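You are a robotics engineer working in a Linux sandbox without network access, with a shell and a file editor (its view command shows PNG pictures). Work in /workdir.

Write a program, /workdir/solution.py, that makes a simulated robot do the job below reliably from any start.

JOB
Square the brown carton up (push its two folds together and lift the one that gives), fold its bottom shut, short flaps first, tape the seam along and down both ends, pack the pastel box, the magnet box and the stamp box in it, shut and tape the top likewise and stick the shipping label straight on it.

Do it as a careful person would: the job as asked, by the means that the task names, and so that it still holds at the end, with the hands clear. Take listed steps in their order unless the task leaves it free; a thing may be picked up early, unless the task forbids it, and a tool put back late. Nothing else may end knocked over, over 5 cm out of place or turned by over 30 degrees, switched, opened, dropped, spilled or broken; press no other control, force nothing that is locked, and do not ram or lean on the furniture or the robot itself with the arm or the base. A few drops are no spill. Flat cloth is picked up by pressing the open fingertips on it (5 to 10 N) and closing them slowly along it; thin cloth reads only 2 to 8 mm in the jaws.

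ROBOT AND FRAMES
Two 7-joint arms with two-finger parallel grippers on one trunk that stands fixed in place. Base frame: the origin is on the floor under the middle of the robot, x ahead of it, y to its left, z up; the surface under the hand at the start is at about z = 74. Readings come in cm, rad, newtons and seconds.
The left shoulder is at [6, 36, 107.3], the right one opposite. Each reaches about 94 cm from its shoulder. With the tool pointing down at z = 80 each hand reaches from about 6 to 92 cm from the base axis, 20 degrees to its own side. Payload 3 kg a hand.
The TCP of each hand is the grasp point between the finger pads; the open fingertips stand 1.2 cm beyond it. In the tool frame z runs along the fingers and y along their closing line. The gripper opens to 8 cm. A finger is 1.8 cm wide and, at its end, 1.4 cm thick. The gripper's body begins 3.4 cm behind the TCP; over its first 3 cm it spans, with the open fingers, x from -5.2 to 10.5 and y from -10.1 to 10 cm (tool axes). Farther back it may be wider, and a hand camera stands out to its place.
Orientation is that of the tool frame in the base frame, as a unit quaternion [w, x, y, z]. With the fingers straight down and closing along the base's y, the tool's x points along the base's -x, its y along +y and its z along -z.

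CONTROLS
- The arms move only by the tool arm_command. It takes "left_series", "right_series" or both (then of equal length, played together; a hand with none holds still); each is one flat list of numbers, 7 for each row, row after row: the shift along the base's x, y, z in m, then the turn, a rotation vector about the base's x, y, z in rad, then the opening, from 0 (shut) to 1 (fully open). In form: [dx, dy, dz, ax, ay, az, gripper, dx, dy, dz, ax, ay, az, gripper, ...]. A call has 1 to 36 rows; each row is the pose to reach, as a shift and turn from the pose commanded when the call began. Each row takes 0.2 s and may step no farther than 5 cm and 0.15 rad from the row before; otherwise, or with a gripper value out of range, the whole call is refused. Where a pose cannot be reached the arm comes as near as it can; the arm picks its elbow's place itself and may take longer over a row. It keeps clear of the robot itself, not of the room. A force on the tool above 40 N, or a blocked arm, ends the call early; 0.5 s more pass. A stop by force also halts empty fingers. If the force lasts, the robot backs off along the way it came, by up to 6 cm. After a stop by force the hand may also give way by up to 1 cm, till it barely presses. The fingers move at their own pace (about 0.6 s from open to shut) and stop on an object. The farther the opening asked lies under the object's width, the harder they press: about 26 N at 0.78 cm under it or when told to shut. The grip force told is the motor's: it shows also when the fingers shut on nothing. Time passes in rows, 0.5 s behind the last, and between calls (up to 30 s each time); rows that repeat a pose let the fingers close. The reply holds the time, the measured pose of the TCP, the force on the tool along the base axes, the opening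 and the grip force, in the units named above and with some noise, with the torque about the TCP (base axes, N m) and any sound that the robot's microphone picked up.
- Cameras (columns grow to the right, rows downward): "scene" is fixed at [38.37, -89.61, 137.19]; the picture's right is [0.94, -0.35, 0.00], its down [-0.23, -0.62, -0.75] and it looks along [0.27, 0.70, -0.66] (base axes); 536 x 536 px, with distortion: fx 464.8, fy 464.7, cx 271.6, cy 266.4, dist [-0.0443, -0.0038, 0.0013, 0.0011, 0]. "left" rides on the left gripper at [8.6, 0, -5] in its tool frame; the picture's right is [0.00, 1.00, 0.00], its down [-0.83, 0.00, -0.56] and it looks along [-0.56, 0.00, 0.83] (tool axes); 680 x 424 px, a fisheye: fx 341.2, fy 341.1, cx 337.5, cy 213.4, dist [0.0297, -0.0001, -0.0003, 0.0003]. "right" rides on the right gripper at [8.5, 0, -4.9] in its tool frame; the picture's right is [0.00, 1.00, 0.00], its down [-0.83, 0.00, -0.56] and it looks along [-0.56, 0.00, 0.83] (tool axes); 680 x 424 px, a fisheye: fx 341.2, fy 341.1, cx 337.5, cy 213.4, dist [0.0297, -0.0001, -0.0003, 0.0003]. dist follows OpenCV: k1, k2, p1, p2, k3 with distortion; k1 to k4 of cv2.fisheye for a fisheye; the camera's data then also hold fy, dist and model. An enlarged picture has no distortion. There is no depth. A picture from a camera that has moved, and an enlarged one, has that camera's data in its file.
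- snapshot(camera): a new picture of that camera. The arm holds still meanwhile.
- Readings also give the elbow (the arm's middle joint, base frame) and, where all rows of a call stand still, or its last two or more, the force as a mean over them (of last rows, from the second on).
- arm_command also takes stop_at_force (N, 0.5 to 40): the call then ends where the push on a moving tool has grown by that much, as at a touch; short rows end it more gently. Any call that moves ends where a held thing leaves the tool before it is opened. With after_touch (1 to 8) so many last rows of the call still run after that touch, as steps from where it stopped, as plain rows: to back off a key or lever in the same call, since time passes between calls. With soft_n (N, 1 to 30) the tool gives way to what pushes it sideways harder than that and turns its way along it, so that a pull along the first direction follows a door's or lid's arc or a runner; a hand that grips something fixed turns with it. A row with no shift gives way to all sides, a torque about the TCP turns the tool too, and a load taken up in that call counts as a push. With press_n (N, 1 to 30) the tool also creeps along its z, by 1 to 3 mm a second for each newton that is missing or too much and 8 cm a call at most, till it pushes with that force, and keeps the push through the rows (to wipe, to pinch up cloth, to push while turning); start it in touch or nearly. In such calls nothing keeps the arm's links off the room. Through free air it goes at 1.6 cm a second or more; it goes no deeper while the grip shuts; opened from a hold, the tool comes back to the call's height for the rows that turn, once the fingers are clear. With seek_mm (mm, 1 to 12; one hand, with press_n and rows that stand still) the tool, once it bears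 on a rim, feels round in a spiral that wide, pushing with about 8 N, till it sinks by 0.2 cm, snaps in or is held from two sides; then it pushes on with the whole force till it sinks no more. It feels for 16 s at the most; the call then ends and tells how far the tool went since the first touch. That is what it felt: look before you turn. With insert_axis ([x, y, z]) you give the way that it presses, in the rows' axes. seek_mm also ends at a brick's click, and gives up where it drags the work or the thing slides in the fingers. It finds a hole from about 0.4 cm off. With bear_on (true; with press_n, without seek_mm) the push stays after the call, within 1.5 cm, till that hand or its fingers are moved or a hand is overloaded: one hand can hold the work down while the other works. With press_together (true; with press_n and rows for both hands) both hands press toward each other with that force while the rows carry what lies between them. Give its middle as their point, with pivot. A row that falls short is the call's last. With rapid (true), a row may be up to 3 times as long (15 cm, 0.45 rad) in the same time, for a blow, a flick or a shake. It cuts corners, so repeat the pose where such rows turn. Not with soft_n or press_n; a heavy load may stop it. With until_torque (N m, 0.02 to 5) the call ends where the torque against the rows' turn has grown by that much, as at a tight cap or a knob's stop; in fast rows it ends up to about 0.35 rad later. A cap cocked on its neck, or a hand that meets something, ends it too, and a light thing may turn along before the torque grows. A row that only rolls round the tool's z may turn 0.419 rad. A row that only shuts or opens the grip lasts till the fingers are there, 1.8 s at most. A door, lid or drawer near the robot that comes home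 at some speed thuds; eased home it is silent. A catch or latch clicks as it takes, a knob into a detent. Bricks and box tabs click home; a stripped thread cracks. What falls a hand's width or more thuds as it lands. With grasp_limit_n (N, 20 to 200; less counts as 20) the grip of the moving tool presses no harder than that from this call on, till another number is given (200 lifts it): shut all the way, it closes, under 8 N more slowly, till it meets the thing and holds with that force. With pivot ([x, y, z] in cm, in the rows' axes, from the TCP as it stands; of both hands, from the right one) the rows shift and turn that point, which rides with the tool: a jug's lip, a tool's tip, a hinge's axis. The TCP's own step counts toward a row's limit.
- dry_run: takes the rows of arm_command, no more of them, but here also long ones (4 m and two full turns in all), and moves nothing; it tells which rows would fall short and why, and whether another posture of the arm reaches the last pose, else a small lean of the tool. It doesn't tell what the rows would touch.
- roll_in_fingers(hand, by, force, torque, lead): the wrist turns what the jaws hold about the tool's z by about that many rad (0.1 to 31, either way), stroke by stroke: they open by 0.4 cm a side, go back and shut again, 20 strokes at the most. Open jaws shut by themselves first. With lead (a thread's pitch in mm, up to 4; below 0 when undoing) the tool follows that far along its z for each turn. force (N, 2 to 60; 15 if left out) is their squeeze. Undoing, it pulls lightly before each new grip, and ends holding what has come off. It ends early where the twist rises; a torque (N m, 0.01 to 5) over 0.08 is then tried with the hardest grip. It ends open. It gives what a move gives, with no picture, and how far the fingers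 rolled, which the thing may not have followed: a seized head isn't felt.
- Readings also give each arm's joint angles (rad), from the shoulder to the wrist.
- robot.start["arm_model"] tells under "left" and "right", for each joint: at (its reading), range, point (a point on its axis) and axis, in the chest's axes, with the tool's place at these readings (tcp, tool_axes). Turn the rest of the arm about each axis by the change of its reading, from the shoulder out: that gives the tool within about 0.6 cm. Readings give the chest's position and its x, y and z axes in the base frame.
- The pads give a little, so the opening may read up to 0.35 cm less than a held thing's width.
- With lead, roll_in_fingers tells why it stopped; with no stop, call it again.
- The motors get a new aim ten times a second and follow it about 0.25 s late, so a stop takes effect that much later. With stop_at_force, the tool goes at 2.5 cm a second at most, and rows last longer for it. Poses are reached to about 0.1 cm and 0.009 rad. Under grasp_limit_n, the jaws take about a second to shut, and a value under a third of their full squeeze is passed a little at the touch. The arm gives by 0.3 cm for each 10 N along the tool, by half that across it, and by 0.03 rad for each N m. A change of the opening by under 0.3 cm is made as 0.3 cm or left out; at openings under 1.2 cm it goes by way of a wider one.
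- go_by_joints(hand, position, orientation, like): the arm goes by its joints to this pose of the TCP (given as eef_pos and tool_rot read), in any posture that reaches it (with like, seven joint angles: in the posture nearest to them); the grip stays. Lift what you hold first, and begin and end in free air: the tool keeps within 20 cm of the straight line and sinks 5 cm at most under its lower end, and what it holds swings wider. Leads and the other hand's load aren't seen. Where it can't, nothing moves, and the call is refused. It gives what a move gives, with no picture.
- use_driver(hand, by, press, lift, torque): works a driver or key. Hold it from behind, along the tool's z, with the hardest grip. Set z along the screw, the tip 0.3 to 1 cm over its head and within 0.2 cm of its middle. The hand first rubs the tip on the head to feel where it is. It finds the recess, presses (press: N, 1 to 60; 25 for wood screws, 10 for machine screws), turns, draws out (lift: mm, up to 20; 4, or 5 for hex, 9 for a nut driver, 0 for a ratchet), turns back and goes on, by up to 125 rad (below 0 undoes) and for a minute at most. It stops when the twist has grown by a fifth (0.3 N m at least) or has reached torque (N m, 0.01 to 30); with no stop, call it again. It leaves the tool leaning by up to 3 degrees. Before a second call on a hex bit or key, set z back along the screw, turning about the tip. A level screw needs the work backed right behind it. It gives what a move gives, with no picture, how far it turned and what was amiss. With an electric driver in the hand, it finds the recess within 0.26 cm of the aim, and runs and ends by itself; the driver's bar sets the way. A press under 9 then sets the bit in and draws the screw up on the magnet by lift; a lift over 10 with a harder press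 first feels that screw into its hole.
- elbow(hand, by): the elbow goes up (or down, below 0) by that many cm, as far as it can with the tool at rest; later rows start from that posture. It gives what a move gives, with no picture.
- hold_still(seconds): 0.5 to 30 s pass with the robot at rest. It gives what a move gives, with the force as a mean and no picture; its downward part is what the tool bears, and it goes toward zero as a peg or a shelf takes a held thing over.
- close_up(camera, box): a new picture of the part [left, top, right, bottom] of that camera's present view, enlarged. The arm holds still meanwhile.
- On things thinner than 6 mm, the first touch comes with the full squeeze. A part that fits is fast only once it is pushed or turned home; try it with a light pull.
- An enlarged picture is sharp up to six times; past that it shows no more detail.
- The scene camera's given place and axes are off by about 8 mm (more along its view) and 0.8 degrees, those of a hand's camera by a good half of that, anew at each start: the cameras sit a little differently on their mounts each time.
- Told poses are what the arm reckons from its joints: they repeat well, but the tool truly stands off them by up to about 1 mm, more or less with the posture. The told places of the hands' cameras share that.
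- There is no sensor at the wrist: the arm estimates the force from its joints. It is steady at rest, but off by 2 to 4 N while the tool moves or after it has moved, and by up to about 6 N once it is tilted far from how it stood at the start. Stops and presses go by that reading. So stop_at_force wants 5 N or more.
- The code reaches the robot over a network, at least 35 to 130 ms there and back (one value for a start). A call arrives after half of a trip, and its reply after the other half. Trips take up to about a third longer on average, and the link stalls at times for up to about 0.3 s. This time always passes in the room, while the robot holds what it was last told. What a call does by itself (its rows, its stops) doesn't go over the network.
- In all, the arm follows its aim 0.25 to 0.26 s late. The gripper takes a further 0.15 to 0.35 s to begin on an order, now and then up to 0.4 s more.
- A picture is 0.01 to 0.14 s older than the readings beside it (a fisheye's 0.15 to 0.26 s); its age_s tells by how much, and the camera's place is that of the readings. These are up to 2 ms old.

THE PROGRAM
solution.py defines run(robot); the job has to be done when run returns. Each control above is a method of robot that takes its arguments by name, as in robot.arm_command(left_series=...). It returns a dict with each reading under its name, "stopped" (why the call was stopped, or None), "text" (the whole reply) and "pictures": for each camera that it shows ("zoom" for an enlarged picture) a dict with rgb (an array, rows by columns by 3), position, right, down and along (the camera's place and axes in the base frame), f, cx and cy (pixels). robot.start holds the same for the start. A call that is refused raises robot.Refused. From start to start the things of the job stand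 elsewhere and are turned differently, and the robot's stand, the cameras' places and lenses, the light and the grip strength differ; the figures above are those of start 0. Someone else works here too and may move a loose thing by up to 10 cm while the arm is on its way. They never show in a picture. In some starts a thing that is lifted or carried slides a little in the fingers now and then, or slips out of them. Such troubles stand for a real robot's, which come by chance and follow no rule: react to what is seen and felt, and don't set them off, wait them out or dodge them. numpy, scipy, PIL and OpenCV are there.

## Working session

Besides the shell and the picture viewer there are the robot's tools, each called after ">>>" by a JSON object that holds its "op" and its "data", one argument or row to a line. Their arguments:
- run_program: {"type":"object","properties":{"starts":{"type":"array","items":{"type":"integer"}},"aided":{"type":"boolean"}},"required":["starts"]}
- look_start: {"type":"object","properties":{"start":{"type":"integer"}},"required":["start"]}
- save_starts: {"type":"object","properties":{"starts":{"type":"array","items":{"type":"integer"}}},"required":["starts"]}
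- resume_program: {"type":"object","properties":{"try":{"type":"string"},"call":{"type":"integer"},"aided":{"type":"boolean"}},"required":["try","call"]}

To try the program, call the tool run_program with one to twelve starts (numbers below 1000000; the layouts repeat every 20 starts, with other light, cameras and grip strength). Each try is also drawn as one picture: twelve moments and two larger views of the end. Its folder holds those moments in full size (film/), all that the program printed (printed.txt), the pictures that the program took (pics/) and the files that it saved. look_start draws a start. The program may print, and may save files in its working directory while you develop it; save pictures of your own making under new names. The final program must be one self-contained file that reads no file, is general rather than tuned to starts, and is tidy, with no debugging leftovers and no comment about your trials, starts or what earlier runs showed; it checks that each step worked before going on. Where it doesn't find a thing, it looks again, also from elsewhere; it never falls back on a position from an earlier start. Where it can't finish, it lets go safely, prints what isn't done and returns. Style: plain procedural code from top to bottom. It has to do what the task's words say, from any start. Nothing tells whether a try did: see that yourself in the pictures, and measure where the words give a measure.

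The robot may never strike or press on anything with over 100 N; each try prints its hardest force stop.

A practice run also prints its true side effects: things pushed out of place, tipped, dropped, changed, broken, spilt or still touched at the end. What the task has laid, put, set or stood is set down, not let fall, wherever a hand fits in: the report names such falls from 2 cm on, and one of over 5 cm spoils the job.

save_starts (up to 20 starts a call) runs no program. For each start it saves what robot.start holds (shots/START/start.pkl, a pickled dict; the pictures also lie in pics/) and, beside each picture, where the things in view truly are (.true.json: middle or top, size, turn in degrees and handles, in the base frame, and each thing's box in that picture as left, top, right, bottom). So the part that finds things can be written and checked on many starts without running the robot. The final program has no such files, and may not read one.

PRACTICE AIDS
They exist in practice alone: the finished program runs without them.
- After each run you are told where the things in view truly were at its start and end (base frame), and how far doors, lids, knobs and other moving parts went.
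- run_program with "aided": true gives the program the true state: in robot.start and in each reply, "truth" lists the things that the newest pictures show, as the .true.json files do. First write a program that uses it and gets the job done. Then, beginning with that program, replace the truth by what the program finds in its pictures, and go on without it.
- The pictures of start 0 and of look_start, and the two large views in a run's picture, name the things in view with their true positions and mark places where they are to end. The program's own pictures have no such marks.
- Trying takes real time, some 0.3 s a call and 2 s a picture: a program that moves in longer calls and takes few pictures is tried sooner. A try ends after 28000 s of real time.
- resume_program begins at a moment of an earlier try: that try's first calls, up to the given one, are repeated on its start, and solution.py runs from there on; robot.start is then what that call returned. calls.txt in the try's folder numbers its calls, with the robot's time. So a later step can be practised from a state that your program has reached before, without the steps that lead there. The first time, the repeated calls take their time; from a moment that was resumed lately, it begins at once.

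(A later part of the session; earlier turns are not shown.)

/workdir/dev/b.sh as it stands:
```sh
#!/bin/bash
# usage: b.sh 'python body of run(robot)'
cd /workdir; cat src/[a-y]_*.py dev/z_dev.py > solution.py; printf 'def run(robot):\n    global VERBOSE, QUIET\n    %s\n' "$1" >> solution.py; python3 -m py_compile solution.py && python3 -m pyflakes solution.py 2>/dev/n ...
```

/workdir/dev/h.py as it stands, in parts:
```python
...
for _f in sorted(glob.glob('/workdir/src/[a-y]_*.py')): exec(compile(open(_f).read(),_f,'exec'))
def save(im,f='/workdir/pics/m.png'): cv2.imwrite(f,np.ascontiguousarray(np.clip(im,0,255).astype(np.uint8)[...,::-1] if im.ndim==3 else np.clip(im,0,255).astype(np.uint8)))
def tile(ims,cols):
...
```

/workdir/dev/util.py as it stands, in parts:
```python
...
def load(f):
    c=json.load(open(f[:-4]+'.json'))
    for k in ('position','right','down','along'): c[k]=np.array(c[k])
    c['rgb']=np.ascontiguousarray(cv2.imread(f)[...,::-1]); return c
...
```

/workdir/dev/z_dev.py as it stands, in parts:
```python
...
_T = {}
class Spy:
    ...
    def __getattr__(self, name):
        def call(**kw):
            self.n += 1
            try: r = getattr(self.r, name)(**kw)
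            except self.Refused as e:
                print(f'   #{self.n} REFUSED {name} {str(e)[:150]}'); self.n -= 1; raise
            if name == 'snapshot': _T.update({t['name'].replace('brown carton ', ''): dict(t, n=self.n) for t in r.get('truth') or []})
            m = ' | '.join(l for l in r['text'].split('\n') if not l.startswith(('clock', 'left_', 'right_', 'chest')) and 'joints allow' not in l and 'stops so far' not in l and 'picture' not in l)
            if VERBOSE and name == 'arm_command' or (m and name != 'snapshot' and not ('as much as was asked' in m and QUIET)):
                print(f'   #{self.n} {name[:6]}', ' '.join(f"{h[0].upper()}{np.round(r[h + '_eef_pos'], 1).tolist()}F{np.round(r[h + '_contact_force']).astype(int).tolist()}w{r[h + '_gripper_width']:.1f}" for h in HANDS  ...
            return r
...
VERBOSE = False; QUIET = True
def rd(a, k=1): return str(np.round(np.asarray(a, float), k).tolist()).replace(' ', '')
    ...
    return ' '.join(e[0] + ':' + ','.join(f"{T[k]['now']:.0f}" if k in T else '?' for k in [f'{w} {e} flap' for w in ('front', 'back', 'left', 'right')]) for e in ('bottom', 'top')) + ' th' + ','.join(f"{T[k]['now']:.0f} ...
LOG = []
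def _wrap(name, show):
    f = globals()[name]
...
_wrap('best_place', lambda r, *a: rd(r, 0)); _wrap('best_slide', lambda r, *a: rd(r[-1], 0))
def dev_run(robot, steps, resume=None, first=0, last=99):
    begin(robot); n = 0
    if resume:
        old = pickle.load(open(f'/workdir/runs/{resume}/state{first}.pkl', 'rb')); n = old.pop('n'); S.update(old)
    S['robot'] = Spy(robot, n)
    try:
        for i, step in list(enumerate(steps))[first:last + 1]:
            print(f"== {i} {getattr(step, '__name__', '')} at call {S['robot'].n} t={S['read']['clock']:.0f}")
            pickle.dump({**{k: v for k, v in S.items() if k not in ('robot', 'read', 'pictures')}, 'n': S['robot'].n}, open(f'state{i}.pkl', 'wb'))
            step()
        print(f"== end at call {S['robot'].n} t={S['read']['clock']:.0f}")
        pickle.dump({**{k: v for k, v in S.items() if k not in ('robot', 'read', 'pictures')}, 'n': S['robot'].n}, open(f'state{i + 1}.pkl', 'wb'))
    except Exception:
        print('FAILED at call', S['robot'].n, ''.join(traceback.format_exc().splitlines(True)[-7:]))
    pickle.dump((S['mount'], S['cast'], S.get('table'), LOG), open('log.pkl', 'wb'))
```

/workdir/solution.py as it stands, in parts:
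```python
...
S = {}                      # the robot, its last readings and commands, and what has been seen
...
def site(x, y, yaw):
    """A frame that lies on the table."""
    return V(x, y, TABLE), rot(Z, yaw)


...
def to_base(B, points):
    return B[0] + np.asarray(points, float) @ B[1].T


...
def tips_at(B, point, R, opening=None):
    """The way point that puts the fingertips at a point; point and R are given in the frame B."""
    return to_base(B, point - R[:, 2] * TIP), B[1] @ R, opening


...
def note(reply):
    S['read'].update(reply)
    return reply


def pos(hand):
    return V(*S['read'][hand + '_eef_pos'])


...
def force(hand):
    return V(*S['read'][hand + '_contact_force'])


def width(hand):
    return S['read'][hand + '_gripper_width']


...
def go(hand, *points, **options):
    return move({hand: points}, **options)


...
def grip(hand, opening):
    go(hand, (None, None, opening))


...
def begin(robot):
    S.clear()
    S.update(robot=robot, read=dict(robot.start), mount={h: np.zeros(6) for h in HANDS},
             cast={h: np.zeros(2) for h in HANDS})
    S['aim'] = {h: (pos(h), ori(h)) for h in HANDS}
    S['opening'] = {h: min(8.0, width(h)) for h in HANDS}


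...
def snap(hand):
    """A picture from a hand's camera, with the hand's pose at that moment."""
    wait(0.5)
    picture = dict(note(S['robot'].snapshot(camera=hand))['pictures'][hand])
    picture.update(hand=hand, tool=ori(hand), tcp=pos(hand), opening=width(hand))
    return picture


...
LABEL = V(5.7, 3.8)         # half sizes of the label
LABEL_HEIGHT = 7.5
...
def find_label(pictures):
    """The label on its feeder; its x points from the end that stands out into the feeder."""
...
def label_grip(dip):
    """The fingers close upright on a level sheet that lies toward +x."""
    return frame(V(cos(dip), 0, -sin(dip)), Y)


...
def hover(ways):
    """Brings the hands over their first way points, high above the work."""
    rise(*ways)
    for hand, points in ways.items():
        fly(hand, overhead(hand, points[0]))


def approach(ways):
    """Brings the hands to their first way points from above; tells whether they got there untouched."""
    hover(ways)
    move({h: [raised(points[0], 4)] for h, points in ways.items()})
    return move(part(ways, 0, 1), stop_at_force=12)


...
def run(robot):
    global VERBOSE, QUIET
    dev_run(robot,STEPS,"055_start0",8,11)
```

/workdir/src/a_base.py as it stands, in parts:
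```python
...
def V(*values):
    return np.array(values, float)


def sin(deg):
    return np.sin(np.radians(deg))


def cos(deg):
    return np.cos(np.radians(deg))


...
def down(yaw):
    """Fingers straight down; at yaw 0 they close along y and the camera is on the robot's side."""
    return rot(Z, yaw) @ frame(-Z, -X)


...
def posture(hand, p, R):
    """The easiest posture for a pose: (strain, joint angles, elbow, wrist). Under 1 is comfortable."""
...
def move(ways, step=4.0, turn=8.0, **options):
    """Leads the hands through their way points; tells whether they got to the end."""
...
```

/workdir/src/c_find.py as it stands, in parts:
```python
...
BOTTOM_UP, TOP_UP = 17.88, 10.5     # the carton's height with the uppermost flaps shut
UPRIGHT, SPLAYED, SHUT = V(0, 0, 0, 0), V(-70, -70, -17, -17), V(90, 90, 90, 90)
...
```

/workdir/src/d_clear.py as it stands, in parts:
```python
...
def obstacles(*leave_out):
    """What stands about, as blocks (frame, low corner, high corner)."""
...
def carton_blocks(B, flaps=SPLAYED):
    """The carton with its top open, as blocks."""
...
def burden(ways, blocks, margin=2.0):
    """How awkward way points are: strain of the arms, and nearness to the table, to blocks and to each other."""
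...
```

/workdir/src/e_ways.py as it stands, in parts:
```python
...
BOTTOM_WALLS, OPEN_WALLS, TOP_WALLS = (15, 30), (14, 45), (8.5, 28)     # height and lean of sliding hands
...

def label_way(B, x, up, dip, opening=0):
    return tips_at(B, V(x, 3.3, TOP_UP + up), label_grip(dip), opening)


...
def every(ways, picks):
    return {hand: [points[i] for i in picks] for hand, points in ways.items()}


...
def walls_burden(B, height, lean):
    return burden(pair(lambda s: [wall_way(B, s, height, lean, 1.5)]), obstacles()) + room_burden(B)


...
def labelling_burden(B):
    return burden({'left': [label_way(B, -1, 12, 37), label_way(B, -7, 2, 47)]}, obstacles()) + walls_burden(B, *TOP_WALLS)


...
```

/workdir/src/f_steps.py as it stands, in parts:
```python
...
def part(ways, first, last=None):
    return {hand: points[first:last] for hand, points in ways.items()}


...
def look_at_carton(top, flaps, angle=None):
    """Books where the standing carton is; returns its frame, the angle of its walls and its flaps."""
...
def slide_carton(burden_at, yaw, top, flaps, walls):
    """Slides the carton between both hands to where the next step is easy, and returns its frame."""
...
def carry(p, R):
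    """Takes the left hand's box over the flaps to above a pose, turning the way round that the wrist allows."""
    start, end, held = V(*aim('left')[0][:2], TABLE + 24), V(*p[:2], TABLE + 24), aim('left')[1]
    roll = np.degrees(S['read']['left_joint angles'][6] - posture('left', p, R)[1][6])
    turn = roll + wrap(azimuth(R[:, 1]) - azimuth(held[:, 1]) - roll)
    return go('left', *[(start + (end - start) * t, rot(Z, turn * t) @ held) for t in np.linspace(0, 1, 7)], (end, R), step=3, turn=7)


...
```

```bash
cd /workdir; sed -i "s/roll = np.degrees(S\['read'\]\['left_joint angles'\]\[6\] - posture('left', p, R)\[1\]\[6\])/roll = np.degrees(posture('left', p, R)[1][6] - S['read']['left_joint angles'][6])/" src/f_steps.py; python3 - <<'E'
exec(open('/workdir/dev/h.py').read())
for y in range(-180,181,45):
    r=posture('left',V(53,-20,90),down(y)); print(y,round(r[0],1),np.round(r[1][6],2),end=' | ')
E
dev/b.sh 'dev_run(robot,STEPS,"055_start0",8,11)'
```

```text
-180 0.0 -2.27 | -135 0.0 -1.49 | -90 0.0 -0.68 | -45 0.0 0.09 | 0 0.0 0.87 | 45 0.0 1.65 | 90 1.0 -3.45 | 135 0.0 -3.05 | 180 0.0 -2.27 | 
```

>>> {"op": "resume_program", "data": {
  "try": "055_start0",
  "call": 316,
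  "aided": true
}}

```text
start 0: the program ran to its end; ended at 897 s after 231 calls; force stops 0; side effects: none; picture: runs/058_start0/film.png
truly, at the start (base frame, cm): brown carton middle [61.0, -26.5, 74.2], turned -90.0 degrees; pastel box middle [48.6, -7.0, 75.3], turned 79.0 degrees; brown carton inside top [56.6, -26.5, 81.8], turned -90.0 degrees; magnet box middle [56.2, 10.5, 75.6], turned -86.0 degrees; stamp box middle [58.4, -8.4, 75.8], turned 36.0 degrees; shipping label middle [72.0, 2.5, 81.5], turned -90.0 degrees; label feeder middle [74.6, 2.5, 77.7], turned -90.0 degrees; brown carton back bottom flap middle [52.1, -41.5, 75.1], turned to 0.0 degrees (shut 90.0, open 0.0); brown carton back wall middle [61.0, -41.5, 75.1], turned to 178.0 degrees (shut 90.0, open 0.0); brown carton right bottom flap middle [52.5, -45.0, 74.4], turned to -0.0 degrees (shut 90.0, open 0.0); brown carton right wall middle [61.0, -45.0, 74.4], turned to 2.0 degrees (shut 90.0, open 0.0); brown carton back top flap middle [69.9, -41.5, 75.1], turned to 0.0 degrees (shut 90.0, open 0.0); brown carton right top flap middle [69.5, -45.0, 74.4], turned to -0.0 degrees (shut 90.0, open 0.0); brown carton front bottom flap middle [52.1, -26.5, 74.2], turned to 0.0 degrees (shut 90.0, open 0.0); brown carton left bottom flap middle [52.5, -23.0, 74.8], turned to 0.0 degrees (shut 90.0, open 0.0); brown carton left wall middle [61.0, -23.0, 74.8], turned to 2.0 degrees (shut 90.0, open 0.0)
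truly, at the end (base frame, cm): brown carton middle [55.4, -17.7, 79.2], turned 0.0 degrees; shipping label middle [69.3, 2.3, 81.3], turned -92.0 degrees; brown carton front top flap middle [55.4, -21.5, 84.3], turned to 90.6 degrees (shut 90.0, open 0.0); brown carton back top flap middle [55.8, -29.3, 84.3], turned to 90.3 degrees (shut 90.0, open 0.0); brown carton back wall middle [55.8, -33.1, 79.2], turned to 91.5 degrees (shut 90.0, open 0.0); brown carton left top flap middle [48.2, -25.3, 83.5], turned to 96.5 degrees (shut 90.0, open 0.0); brown carton right top flap middle [63.0, -25.5, 83.6], turned to 94.1 degrees (shut 90.0, open 0.0); brown carton left wall middle [44.4, -25.4, 79.2], turned to 88.5 degrees (shut 90.0, open 0.0); brown carton back bottom flap middle [55.8, -29.3, 74.2], turned to 90.0 degrees (shut 90.0, open 0.0); label feeder middle [74.6, 2.6, 77.7], turned -90.0 degrees; brown carton right wall middle [66.8, -25.4, 79.2], turned to 88.5 degrees (shut 90.0, open 0.0); red tape gun middle [63.2, -65.6, 76.9], turned 10.0 degrees
truly, parts that move: brown carton back bottom flap turns from 90 (shut) to 0 (open) degrees: 0 at the start, 0 to 90.1 on the way, 90 at the end; brown carton back wall turns from 90 (shut) to 0 (open) degrees: 178 at the start, 91.5 to 178 on the way, 91.5 at the end; brown carton right bottom flap turns from 90 (shut) to 0 (open) degrees: -0 at the start, -0 to 93.3 on the way, 93.1 at the end; brown carton right wall turns from 90 (shut) to 0 (open) degrees: 2 at the start, 2 to 88.5 on the way, 88.5 at the end; brown carton back top flap turns from 90 (shut) to 0 (open) degrees: 0 at the start, -69.1 to 90.5 on the way, 90.3 at the end; brown carton right top flap turns from 90 (shut) to 0 (open) degrees: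 -0 at the start, -15.9 to 158.8 on the way, 94.1 at the end; brown carton front bottom flap turns from 90 (shut) to 0 (open) degrees: 0 at the start, 0 to 90.3 on the way, 90 at the end; brown carton left bottom flap turns from 90 (shut) to 0 (open) degrees: 0 at the start, 0 to 91.1 on the way, 91 at the end
  #340 find_box: pastel [53.8,-31.5,154.2] err [-0.1,-0.0,-0.8] z75.7 tilt0
  #345 find_box: magnet [56.2,10.4,93.5] err [-0.0,-0.1,-0.5] z75.6 tilt0
  #351 find_standing: [53.3,-31.3,64.9][90.0,-68.0,-65.0,-28.0,-21.0] fill 0.92 err [-0.2,0.0,0.4] b:?,?,91,93 t:-69,-69,-16,-16 th88,
  #364 find_standing: [53.4,-31.3,65.1][90.0,-66.0,-66.0,-18.0,-15.0] fill 0.80 err [-0.2,0.0,0.7] b:?,?,91,93 t:-69,-69,-16,-16 th88,
  #364 find_box: magnet [53.9,-31.4,153.0] err [0.3,0.0,-3.0] z78.6 tilt0
  #370 find_box: stamp  [58.4,-8.3,36.8] err [-0.0,0.1,0.8] z75.8 tilt0
  #376 find_standing: [53.4,-31.3,65.1][90.0,-65.0,-66.0,-22.0,-18.0] fill 0.86 err [-0.2,0.0,0.7] b:90,90,?,93 t:-69,-69,-16,-16 th88
  #389 find_standing: [53.4,-31.3,64.9][90.0,-67.0,-66.0,-17.0,-15.0] fill 0.76 err [-0.2,0.0,0.4] b:?,?,91,93 t:-69,-69,-16,-16 th88,
  #389 find_box: stamp  [53.6,-31.3,156.0] err [-0.1,0.1,1.0] z82.0 tilt0
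== 9 fold_top at call 389 t=629
  #407 find_standing: [53.3,-31.3,64.7][90.0,-67.0,-66.0,90.0,90.0] fill 0.83 err [-0.2,-0.0,0.3] b:90,?,91,93 t:-69,-69,97,94 th88,
  #425 find_standing: [53.3,-31.4,65.2][90.0,30.0,34.0,90.0,80.0] fill 0.88 err [-0.1,-0.1,0.8] b:90,90,?,93 t:31,35,97,94 th88,
  #425 best_slide: [55.0,-28.0,18.0]
  #442 find_standing: [55.1,-28.4,18.3][90.0,30.0,35.0,90.0,80.0] fill 0.99 err [-0.2,-0.1,0.2] b:90,90,?,93 t:31,35,96,94 th88,
== 10 tape_top at call 442 t=723
  #462 find_gun: red ta [62.9,-65.6,9.5] err [-0.1,0.0,-0.5] z76.9 tilt0
   #474 arm_co R[57.3,-27.7,104.7]F[4,4,4]w2.2 heard: rip, rip, rip, rip
   #481 arm_co R[48.2,-30.8,104.4]F[4,2,3]w2.2 heard: rip, rip, rip
   #482 arm_co R[38.9,-33.8,103.5]F[3,3,2]w2.2 heard: rip, rip
   #488 arm_co R[29.8,-36.8,92.6]F[0,2,-6]w2.2 heard: rip
   #491 arm_co R[34.2,-35.4,115.1]F[2,2,-5]w2.2 heard: snap
  #505 find_standing: [55.1,-28.4,18.8][90.0,84.0,84.0,90.0,90.0] fill 0.99 err [-0.3,0.0,0.7] b:90,90,?,93 t:91,90,96,94 th88,
== 11 stick_label at call 505 t=832
  #505 best_slide: [55.0,-25.0,0.0]
  #519 find_standing: [55.4,-25.4,0.6][90.0,75.0,81.0,90.0,90.0] fill 0.99 err [-0.2,0.0,0.6] b:90,90,?,93 t:91,90,96,94 th88,
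  #523 find_label: shippi [71.8,2.6,-0.4] err [-0.2,-0.0,-0.4] z81.5 tilt0
   #531 arm_co L[62.6,2.6,83.5]F[0,4,1]w0.0 stopped in row 7 (left hand): the held thing left the tool; the commanded pose is now the measured one
  #547 find_standing: [55.4,-25.4,0.6][90.0,79.0,81.0,90.0,90.0] fill 0.99 err [-0.2,-0.0,0.6] b:90,90,?,93 t:91,90,96,94 th88,
== end at call 547 t=897
```

```bash
cd /workdir; grep -ln -i "label" dev/e*.py; cat dev/e34.py dev/e35.py; grep -n "==" runs/058_start0/printed.txt
```

```text
dev/e34.py
dev/e35.py
def lab():
    t=truth().get('shipping label'); print('  lab',t and {k:v for k,v in t.items() if k not in('name','box','size')})
def pinch_R(az,dip,side):
    z=rot(Z,az)@V(np.cos(rad(dip)),0,-np.sin(rad(dip))); return frame(z,side*rot(Z,az)@Y)
def see(p,n=45):
    u,v=project(S['scene'],p); zoom('scene',[u-n,v-n,u+n,v+n]); lab()
def run(robot):
    init(robot,{'left':8,'right':5})
    R=pinch_R(0,37,1); tip=V(45.5+1.6,12.8,81.5); g=tip-R[:,2]*1.2
    fly('right',V(25,-62,100),down(0)); S['scene']=snap('scene')
    fly('left',g+V(-8,0,12),R); print(jt('left'))
    go('left',(g+V(-6,0,-0.5),R,4),(g-Z*0.5,),step=1.5); print(st('left'),msg()); see(tip)
    go('left',(g,None,0),step=0.3); grip('left',0); print(st('left'),width('left'),msg()); snap('left'); see(tip)
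    go('left',(g+V(-3,0,1),),step=0.7); print(st('left'),width('left'),msg()); see(tip)
    go('left',(g+V(-10,0,4),),step=0.7); print(st('left'),width('left'),msg()); see(P('left'))
    go('left',(g+V(-10,0,14),),step=1.5); print(st('left'),width('left'),msg()); snap('left'); see(P('left'))
def lab(tag=''):
    snap('right'); t=truth().get('shipping label'); B=S['B']
    print(tag,st('left'),width('left'),msg()[:50],t and (np.round(B[1].T@(V(*t['centre'])-B[0]),1).tolist(),t['yaw'],t['tilt'],t['foot_top_z']))
def pinch_R(az,dip,side):
    z=rot(Z,az)@V(np.cos(rad(dip)),0,-np.sin(rad(dip))); return frame(z,side*rot(Z,az)@Y)
def run(robot):
    init(robot,{'left':0,'right':5})
    B=S['B']=(V(52.2,-24.0,74),rot(Z,18)); top=10.5
    def at(u,h,dip,g=0):
        R=pinch_R(0,dip,1); return put(B,V(u,3.3,top+h)-R[:,2]*1.2,R,g)
    def arc(a,dip,L=10.2): return at(5.7-L*np.cos(rad(a)),L*np.sin(rad(a)),dip)
    fly('right',*put(B,V(1,-17,20),rot(X,22)@down(90))[:2]); grip('right',8)
    w=at(-1,16,37); go('left',(P('left')+Z*6,),w,step=3,turn=0.1); print(jt('left')); lab()
    go('left',at(-0.9,9,37),step=1.5); lab()
    go('left',arc(48,37),step=0.5); lab()
    go('left',arc(40,37),arc(30,37,10),step=0.5); lab()
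    go('left',arc(20,40,9.9),step=0.5); lab()
    go('left',arc(8,47,9.8),step=0.5); lab()
    go('left',at(-3.8,1.8,47,1.2),step=0.3); lab()
    go('left',at(-7,2.0,47,1.2),step=0.5); lab()
    go('left',at(-12,6,47,1.2),step=1); lab()
1:== 8 pack at call 316 t=515
14:== 9 fold_top at call 389 t=629
19:== 10 tape_top at call 442 t=723
27:== 11 stick_label at call 505 t=832
33:== end at call 547 t=897
```

```bash
cd /workdir; python3 - <<'E'
p='dev/z_dev.py'; s=open(p).read()
s=s.replace("""        def call(**kw):
            self.n += 1
""","""        def call(**kw):
            STATES[self.n] = pickle.dumps({k: v for k, v in S.items() if k not in ('robot', 'read', 'pictures', 'held', 'held2')})
            self.n += 1
""")
s=s.replace("LOG = []\n","LOG = []; STATES = {}\n")
s=s.replace("""def dev_run(robot, steps, resume=None, first=0, last=99):
    begin(robot); n = 0
    if resume:
""","""def dev_run(robot, steps, resume=None, first=0, last=99, call=None):
    begin(robot); n = 0
    if call:
        S.update(pickle.loads(pickle.load(open(f'/workdir/runs/{resume}/states.pkl', 'rb'))[call])); n = call
    elif resume:
""")
s=s.replace("""    pickle.dump((S['mount']""","""    pickle.dump(STATES, open('states.pkl', 'wb'))
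    pickle.dump((S['mount']""")
s+='''def see(name, cam='scene', at=None, n=45):
    """scene zoom on a point"""
    if at is not None:
        if 'scene' not in _T: _T['scene'] = dict(S['robot'].snapshot(camera='scene')['pictures']['scene'], n=-99)
        c = _T['scene']; d = at - c['position']; u, v = c['cx'] + c['f'] * (d @ c['right']) / (d @ c['along']), c['cy'] + c['f'] * (d @ c['down']) / (d @ c['along'])
        u, v = np.clip([u, v], n, 535 - n)
        r = S['robot'].close_up(camera='scene', box=[int(u - n), int(v - n), int(u + n), int(v + n)]); im = r['pictures']['zoom']['rgb']
    else:
        r = S['robot'].snapshot(camera=cam); im = r['pictures'][cam]['rgb']
    note(r); SEEN.append(im); cv2.imwrite(f'see{len(SEEN):02}.png', im[..., ::-1])
    t = [t for t in r.get('truth') or [] if t['name'] == name]
    return t and (t[0]['centre'], t[0]['yaw'], t[0]['tilt'])
SEEN = []
'''
open(p,'w').write(s)
E
cat > dev/b.sh <<'E'
#!/bin/bash
# usage: b.sh 'python body of run(robot)' [extra file]
cd /workdir; cat src/[a-y]_*.py dev/z_dev.py $2 > solution.py; printf 'def run(robot):\n    global VERBOSE, QUIET\n    %s\n' "$1" >> solution.py; python3 -m py_compile solution.py && python3 -m pyflakes solution.py 2>/dev/null | head
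E
cat > dev/sm.py <<'E'
import sys,glob,cv2,numpy as np
fs=sorted(glob.glob(f'/workdir/runs/{sys.argv[1]}*/see*.png')); w=int(sys.argv[2]) if len(sys.argv)>2 else 300; cols=1200//w
ims=[cv2.imread(f) for f in fs]; h=max(int(w*i.shape[0]/i.shape[1]) for i in ims)
out=[]
for k,i in enumerate(ims):
    i=cv2.resize(i,(w,int(w*i.shape[0]/i.shape[1])),interpolation=cv2.INTER_AREA); c=np.zeros((h,w,3),np.uint8); c[:len(i)]=i; cv2.putText(c,str(k+1),(3,15),0,0.55,(0,0,255),2); out.append(c)
out+=[out[0]*0]*(-len(out)%cols); cv2.imwrite('/workdir/pics/m.png',np.vstack([np.hstack(out[i:i+cols]) for i in range(0,len(out),cols)]))
E
cat > dev/x.py <<'E'
def x1():
    L = site(*S['label'])
    hover({'left': [(to_base(L, X * -8), L[1] @ down(0), 8)], 'right': [(V(30,-60,105), down(0), 8)]})
    S['label'] = find_label([snap('left')]); L = site(*S['label'])
    def way(back, up, opening):
        return tips_at(L, V(2.0 - LABEL[0] - back, 0, LABEL_HEIGHT + up), label_grip(37), opening)
    def rep(): print(rd(pos('left')), rd(force('left')), width('left'), S['read']['left_grasp_force'], see('shipping label', at=to_base(L, V(-5,0,7.5)), n=35))
    approach({'left': [way(6, -0.5, 4)]})
    go('left', way(0, -0.5, 4), step=1.5); rep()
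    go('left', way(0, 0, 0), step=0.3)
    grip('left', 0); rep()
    for b,u in ((1,0.3),(2,0.7),(3,1),(4,1.4),(6,2.3),(8,3.1),(10,4),(10,10)):
        go('left', way(b,u,0), step=0.7); rep()
    go('left', way(10, 16, 0), step=1.5); see('', 'left')
E
dev/b.sh 'dev_run(robot,[0]*11+[x1],"058_start0",11,11)' dev/x.py
```

```text
(no output)
```

>>> {"op": "resume_program", "data": {
  "try": "058_start0",
  "call": 505,
  "aided": true
}}

```text
start 0: the program ran to its end; ended at 866 s after 34 calls; force stops 0; side effects: parcel label is still touched; picture: runs/059_start0/film.png
truly, at the start (base frame, cm): brown carton middle [61.0, -26.5, 74.2], turned -90.0 degrees; pastel box middle [48.6, -7.0, 75.3], turned 79.0 degrees; brown carton inside top [56.6, -26.5, 81.8], turned -90.0 degrees; magnet box middle [56.2, 10.5, 75.6], turned -86.0 degrees; stamp box middle [58.4, -8.4, 75.8], turned 36.0 degrees; shipping label middle [72.0, 2.5, 81.5], turned -90.0 degrees; label feeder middle [74.6, 2.5, 77.7], turned -90.0 degrees; brown carton back bottom flap middle [52.1, -41.5, 75.1], turned to 0.0 degrees (shut 90.0, open 0.0); brown carton back wall middle [61.0, -41.5, 75.1], turned to 178.0 degrees (shut 90.0, open 0.0); brown carton right bottom flap middle [52.5, -45.0, 74.4], turned to -0.0 degrees (shut 90.0, open 0.0); brown carton right wall middle [61.0, -45.0, 74.4], turned to 2.0 degrees (shut 90.0, open 0.0); brown carton back top flap middle [69.9, -41.5, 75.1], turned to 0.0 degrees (shut 90.0, open 0.0); brown carton right top flap middle [69.5, -45.0, 74.4], turned to -0.0 degrees (shut 90.0, open 0.0); brown carton front bottom flap middle [52.1, -26.5, 74.2], turned to 0.0 degrees (shut 90.0, open 0.0); brown carton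 left bottom flap middle [52.5, -23.0, 74.8], turned to 0.0 degrees (shut 90.0, open 0.0); brown carton left wall middle [61.0, -23.0, 74.8], turned to 2.0 degrees (shut 90.0, open 0.0)
truly, at the end (base frame, cm): brown carton middle [52.8, -21.2, 79.2], turned 18.0 degrees; shipping label middle [61.6, 2.6, 93.6], turned -91.0 degrees; label feeder middle [74.6, 2.5, 77.7], turned -90.0 degrees; brown carton front top flap middle [53.9, -24.8, 84.3], turned to 90.6 degrees (shut 90.0, open 0.0); brown carton right top flap middle [62.4, -26.2, 83.6], turned to 94.2 degrees (shut 90.0, open 0.0); brown carton right wall middle [66.0, -25.0, 79.2], turned to 88.5 degrees (shut 90.0, open 0.0); brown carton front bottom flap middle [53.9, -24.8, 74.2], turned to 90.0 degrees (shut 90.0, open 0.0); brown carton back top flap middle [56.7, -32.1, 84.3], turned to 90.4 degrees (shut 90.0, open 0.0); brown carton left top flap middle [48.3, -30.7, 83.5], turned to 96.5 degrees (shut 90.0, open 0.0); brown carton left wall middle [44.7, -31.9, 79.2], turned to 88.5 degrees (shut 90.0, open 0.0); brown carton back wall middle [57.9, -35.7, 79.2], turned to 91.5 degrees (shut 90.0, open 0.0)
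truly, parts that move: brown carton back bottom flap turns from 90 (shut) to 0 (open) degrees: 0 at the start, 0 to 90.1 on the way, 90 at the end; brown carton back wall turns from 90 (shut) to 0 (open) degrees: 178 at the start, 91.5 to 178 on the way, 91.5 at the end; brown carton right bottom flap turns from 90 (shut) to 0 (open) degrees: -0 at the start, -0 to 93.3 on the way, 93.1 at the end; brown carton right wall turns from 90 (shut) to 0 (open) degrees: 2 at the start, 2 to 88.5 on the way, 88.5 at the end; brown carton back top flap turns from 90 (shut) to 0 (open) degrees: 0 at the start, -69.1 to 90.5 on the way, 90.4 at the end; brown carton right top flap turns from 90 (shut) to 0 (open) degrees: -0 at the start, -15.9 to 158.8 on the way, 94.2 at the end; brown carton front bottom flap turns from 90 (shut) to 0 (open) degrees: 0 at the start, 0 to 90.3 on the way, 90 at the end; brown carton left bottom flap turns from 90 (shut) to 0 (open) degrees: 0 at the start, 0 to 91.1 on the way, 90.9 at the end
== 11 x1 at call 505 t=832
  #511 find_label: shippi [71.9,2.6,0.0] err [-0.1,0.0,0.0] z81.5 tilt0
   #518 close_  7.59 times; it has an f, cx and cy of its own
[67.2,2.6,81.7] [0.5,6.3,2.3] 3.99 0.0 ([72.0, 2.6, 81.5], -90.0, 0)
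   #521 close_  7.59 times; it has an f, cx and cy of its own
[67.4,2.6,83.3] [-1.1,7.2,20.1] 0.1 26.0 ([72.3, 2.6, 82.6], -90.0, 0)
   #523 close_  7.59 times; it has an f, cx and cy of its own
[66.8,2.6,82.5] [11.5,4.1,15.9] 0.68 25.6 ([71.7, 2.6, 82.8], -90.0, 23)
   #525 close_  7.59 times; it has an f, cx and cy of its own
[65.4,2.7,82.6] [6.1,3.4,13.7] 0.47 25.8 ([70.7, 2.5, 83.0], -92.0, 24)
   #527 close_  7.59 times; it has an f, cx and cy of its own
[64.0,2.7,82.2] [-0.8,5.2,2.4] 0.0 24.7 ([67.9, 2.7, 82.7], -91.0, 62)
   #529 close_  7.59 times; it has an f, cx and cy of its own
[63.2,2.6,83.6] [-1.6,5.4,2.5] 0.01 26.8 ([68.8, 2.6, 82.0], -90.0, 19)
   #531 close_  7.59 times; it has an f, cx and cy of its own
[61.2,2.6,84.4] [1.0,2.8,1.0] 0.01 26.7 ([67.0, 2.6, 82.8], -91.0, 2)
   #533 close_  7.59 times; it has an f, cx and cy of its own
[59.2,2.6,85.3] [0.5,4.7,2.1] 0.01 26.3 ([65.0, 2.6, 83.2], -91.0, 15)
   #535 close_  7.59 times; it has an f, cx and cy of its own
[57.2,2.6,86.2] [2.8,6.3,3.4] 0.01 26.2 ([61.8, 2.5, 81.8], -91.0, 47)
   #537 close_  7.59 times; it has an f, cx and cy of its own
[57.2,2.6,92.2] [-1.9,4.2,2.2] 0.01 26.1 ([61.7, 2.6, 87.7], -91.0, 49)
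== end at call 539 t=866
```

```bash
cd /workdir; python3 dev/sm.py 059 300
```

```text
(no output)
```

View /workdir/pics/m.png

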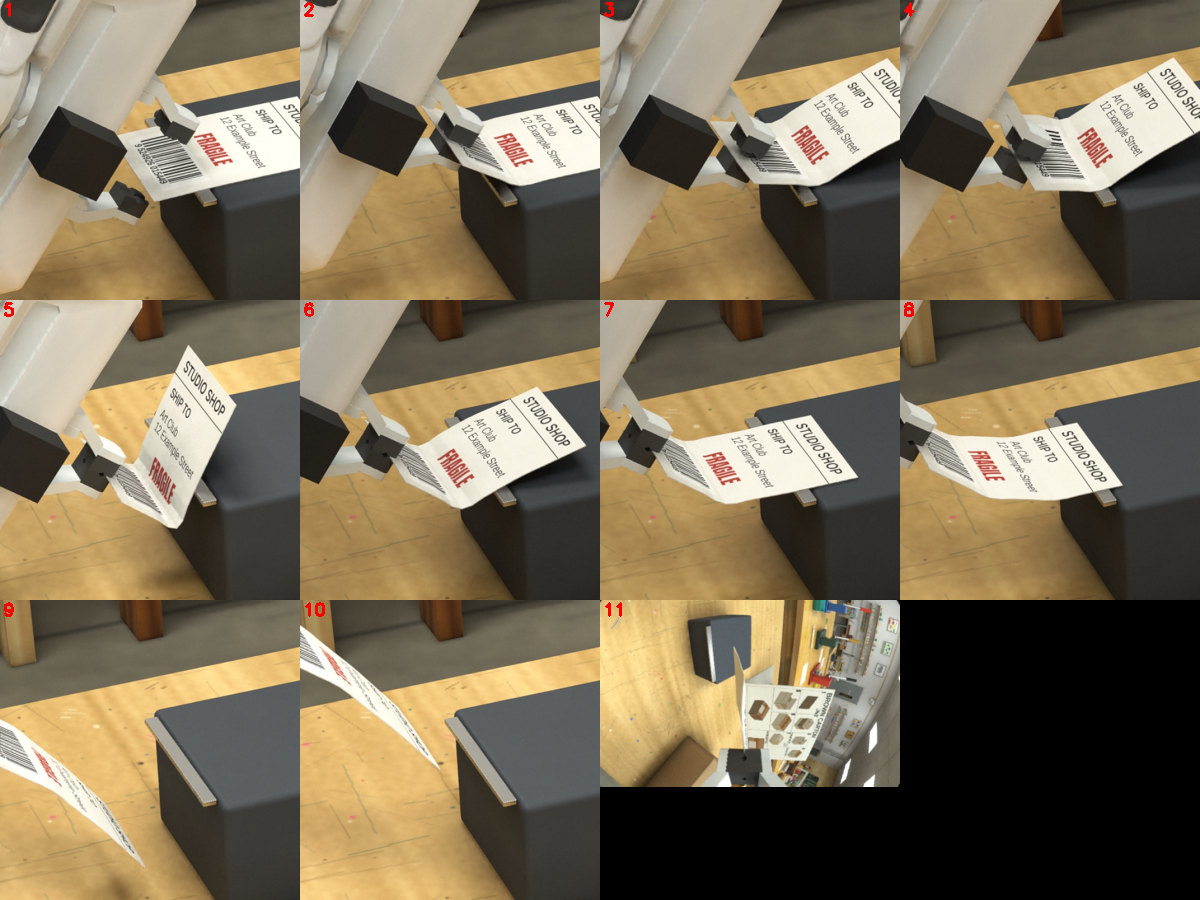

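```bash
cd /workdir; python3 - <<'E'
p='src/e_ways.py'; s=open(p).read()
s=s.replace('''def label_way(''','''def peel_ways(L):
    """The fingers close on the end of the label that stands out of the feeder, bend it up and draw it off."""
    stages = ((-10, 0.2, 4), (-4.15, 0.2, 4), (-4.1, 0.55, 2.6), (-4.05, 0.9, 1.3), (-4.0, 1.15, 0), (-7, 3, 0), (-13, 7, 0), (-13, 16, 0))
    return {'left': [tips_at(L, V(x, 0, LABEL_HEIGHT + up), label_grip(37), opening) for x, up, opening in stages]}


def label_way(''')
s=s.replace('''    return burden({'left': [label_way(B, -1, 12, 37), label_way(B, -7, 2, 47)]}, obstacles()) + walls_burden(B, *TOP_WALLS)
''','''    return (burden({'left': [label_way(B, -1, 12, 37), label_way(B, -7, 2, 47)]}, obstacles()) + walls_burden(B, *TOP_WALLS)
            + burden(every(peel_ways(site(*S['label'])), (0, 1, 6)), carton_blocks(B)[:1], 3))
''')
open(p,'w').write(s)
E
cat > dev/x.py <<'E'
def x1():
    B = slide_carton(labelling_burden, 0, TOP_UP, SHUT, TOP_WALLS)[0]
    L = site(*S['label'])
    hover({'left': [(to_base(L, X * -8), L[1] @ down(0), 8)], 'right': [(V(30,-60,105), down(0), 8)]})
    S['label'] = find_label([snap('left')]); L = site(*S['label'])
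    def rep(at=None): print(rd(pos('left')), rd(force('left')), width('left'), see('shipping label', at=to_base(L, V(-5,0,7.5)) if at is None else at, n=45))
    W = peel_ways(L); approach(W)
    move(part(W,1,2), step=1.5)
    move(part(W,2,4), step=0.15); rep()
    move(part(W,4,5), step=0.15); grip('left', 0); rep()
    move(part(W,5,6), step=0.7); rep()
    move(part(W,6), step=1.2); rep(pos('left')+V(3,0,-3))
    c = to_base(B, V(0,3,12))
    go('left', label_way(B, -1, 16, 37), step=3, turn=6)
    go('left', label_way(B, -0.9, 9.5, 37), step=1.5); rep(c)
    arc = [label_way(B, 5.7 - reach * cos(a), reach * sin(a), dip)
           for a, reach, dip in ((48, 10.0, 37), (40, 10.0, 37), (30, 9.9, 37), (20, 9.8, 40), (14, 9.75, 45))]
    go('left', *arc[:2], step=0.5); rep(c)
    go('left', *arc[2:], step=0.5); rep(c)
    go('left', label_way(B, -3.9, 2.2, 47, 1.2), step=0.3); rep(c)
    go('left', label_way(B, -7, 2.2, 47, 1.2), label_way(B, -12, 6, 47, 1.2), step=0.7); rep(c)
    look_at_carton(TOP_UP, SHUT); rep(c); see('', 'left'); see('', 'right')
E
dev/b.sh 'dev_run(robot,[0]*11+[x1],"058_start0",11,11)' dev/x.py
```

```text
(no output)
```

>>> {"op": "resume_program", "data": {
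  "try": "058_start0",
  "call": 505,
  "aided": true
}}

```text
start 0: the program ran to its end; ended at 906 s after 58 calls; force stops 0; side effects: none; picture: runs/060_start0/film.png
truly, at the start (base frame, cm): brown carton middle [61.0, -26.5, 74.2], turned -90.0 degrees; pastel box middle [48.6, -7.0, 75.3], turned 79.0 degrees; brown carton inside top [56.6, -26.5, 81.8], turned -90.0 degrees; magnet box middle [56.2, 10.5, 75.6], turned -86.0 degrees; stamp box middle [58.4, -8.4, 75.8], turned 36.0 degrees; shipping label middle [72.0, 2.5, 81.5], turned -90.0 degrees; label feeder middle [74.6, 2.5, 77.7], turned -90.0 degrees; brown carton back bottom flap middle [52.1, -41.5, 75.1], turned to 0.0 degrees (shut 90.0, open 0.0); brown carton back wall middle [61.0, -41.5, 75.1], turned to 178.0 degrees (shut 90.0, open 0.0); brown carton right bottom flap middle [52.5, -45.0, 74.4], turned to -0.0 degrees (shut 90.0, open 0.0); brown carton right wall middle [61.0, -45.0, 74.4], turned to 2.0 degrees (shut 90.0, open 0.0); brown carton back top flap middle [69.9, -41.5, 75.1], turned to 0.0 degrees (shut 90.0, open 0.0); brown carton right top flap middle [69.5, -45.0, 74.4], turned to -0.0 degrees (shut 90.0, open 0.0); brown carton front bottom flap middle [52.1, -26.5, 74.2], turned to 0.0 degrees (shut 90.0, open 0.0); brown carton left bottom flap middle [52.5, -23.0, 74.8], turned to 0.0 degrees (shut 90.0, open 0.0); brown carton left wall middle [61.0, -23.0, 74.8], turned to 2.0 degrees (shut 90.0, open 0.0)
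truly, at the end (base frame, cm): brown carton middle [55.2, -17.7, 79.2], turned 1.0 degrees; shipping label middle [55.1, -22.2, 84.5], turned -89.0 degrees; brown carton front top flap middle [55.3, -21.5, 84.3], turned to 90.5 degrees (shut 90.0, open 0.0); brown carton back top flap middle [55.8, -29.2, 84.3], turned to 90.3 degrees (shut 90.0, open 0.0); brown carton back wall middle [55.9, -33.0, 79.2], turned to 91.5 degrees (shut 90.0, open 0.0); brown carton left top flap middle [48.2, -25.4, 83.5], turned to 96.4 degrees (shut 90.0, open 0.0); brown carton right top flap middle [62.9, -25.3, 83.6], turned to 94.2 degrees (shut 90.0, open 0.0); brown carton left wall middle [44.4, -25.6, 79.2], turned to 88.5 degrees (shut 90.0, open 0.0); brown carton right wall middle [66.7, -25.2, 79.2], turned to 88.5 degrees (shut 90.0, open 0.0); label feeder middle [74.6, 2.5, 77.7], turned -90.0 degrees; red tape gun middle [63.2, -65.6, 76.9], turned 10.0 degrees
truly, parts that move: brown carton back bottom flap turns from 90 (shut) to 0 (open) degrees: 0 at the start, 0 to 0 on the way, 0 at the end; brown carton back wall turns from 90 (shut) to 0 (open) degrees: 178 at the start, 91.5 to 178 on the way, 91.5 at the end; brown carton right bottom flap turns from 90 (shut) to 0 (open) degrees: -0 at the start, -0 to -0 on the way, -0 at the end; brown carton right wall turns from 90 (shut) to 0 (open) degrees: 2 at the start, 2 to 88.5 on the way, 88.5 at the end; brown carton back top flap turns from 90 (shut) to 0 (open) degrees: 0 at the start, 0 to 90.4 on the way, 90.3 at the end; brown carton right top flap turns from 90 (shut) to 0 (open) degrees: -0 at the start, -0 to 94.2 on the way, 94.2 at the end; brown carton front bottom flap turns from 90 (shut)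 to 0 (open) degrees: 0 at the start, 0 to 0 on the way, 0 at the end; brown carton left bottom flap turns from 90 (shut) to 0 (open) degrees: 0 at the start, 0 to 0 on the way, 0 at the end
== 11 x1 at call 505 t=832
  #505 best_slide: [55.0,-25.0,0.0]
  #519 find_standing: [55.4,-25.4,0.8][90.0,77.0,81.0,90.0,90.0] fill 0.99 err [-0.3,0.0,0.3] b:?,?,?,? t:91,90,96,94 th88,
  #525 find_label: shippi [71.9,2.6,0.0] err [-0.1,0.0,0.0] z81.5 tilt0
   #533 close_  5.90 times; it has an f, cx and cy of its own
[66.8,2.7,83.1] [-1.0,4.2,0.7] 1.29 ([72.1, 2.6, 82.1], -90.0, 0)
   #536 close_  5.90 times; it has an f, cx and cy of its own
[67.1,2.6,83.7] [1.0,4.6,6.3] 0.04 ([72.3, 2.6, 82.6], -90.0, 0)
   #538 close_  5.90 times; it has an f, cx and cy of its own
[63.9,2.7,85.3] [-0.4,4.1,0.7] 0.04 ([69.0, 2.6, 83.4], -90.0, 19)
   #540 close_  5.82 times; it has an f, cx and cy of its own
[57.9,2.7,98.2] [-1.0,5.7,1.2] 0.04 ([61.7, 2.6, 94.2], -90.0, 49)
   #543 close_  5.93 times; it has an f, cx and cy of its own
[53.5,-22.1,94.7] [-1.9,4.7,3.5] 0.04 ([57.4, -22.1, 90.7], -89.0, 48)
   #545 close_  5.93 times; it has an f, cx and cy of its own
[52.4,-22.2,91.7] [0.8,4.0,3.0] 0.04 ([56.8, -22.2, 88.1], -89.0, 41)
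   #547 close_  5.93 times; it has an f, cx and cy of its own
[50.8,-22.2,87.8] [-1.0,4.4,1.4] 0.04 ([55.8, -22.2, 86.1], -89.0, 8)
   #549 close_  5.93 times; it has an f, cx and cy of its own
[50.7,-22.2,87.6] [-2.5,2.9,1.7] 1.23 ([55.5, -22.2, 85.9], -89.0, 10)
   #551 close_  5.93 times; it has an f, cx and cy of its own
[42.6,-22.3,91.4] [0.9,4.6,0.8] 1.23 ([55.1, -22.2, 84.5], -89.0, 1)
  #560 find_standing: [55.3,-25.3,1.1][90.0,80.0,81.0,90.0,90.0] fill 0.64 err [-0.3,0.0,-0.1] b:?,?,?,? t:90,90,96,94 th88,
   #561 close_  5.93 times; it has an f, cx and cy of its own
[52.4,-4.4,109.0] [0.7,2.7,-1.0] 7.96 ([55.1, -22.2, 84.5], -89.0, 1)
== end at call 563 t=906
```

```bash
cd /workdir; python3 dev/sm.py 060 300
```

```text
(no output)
```

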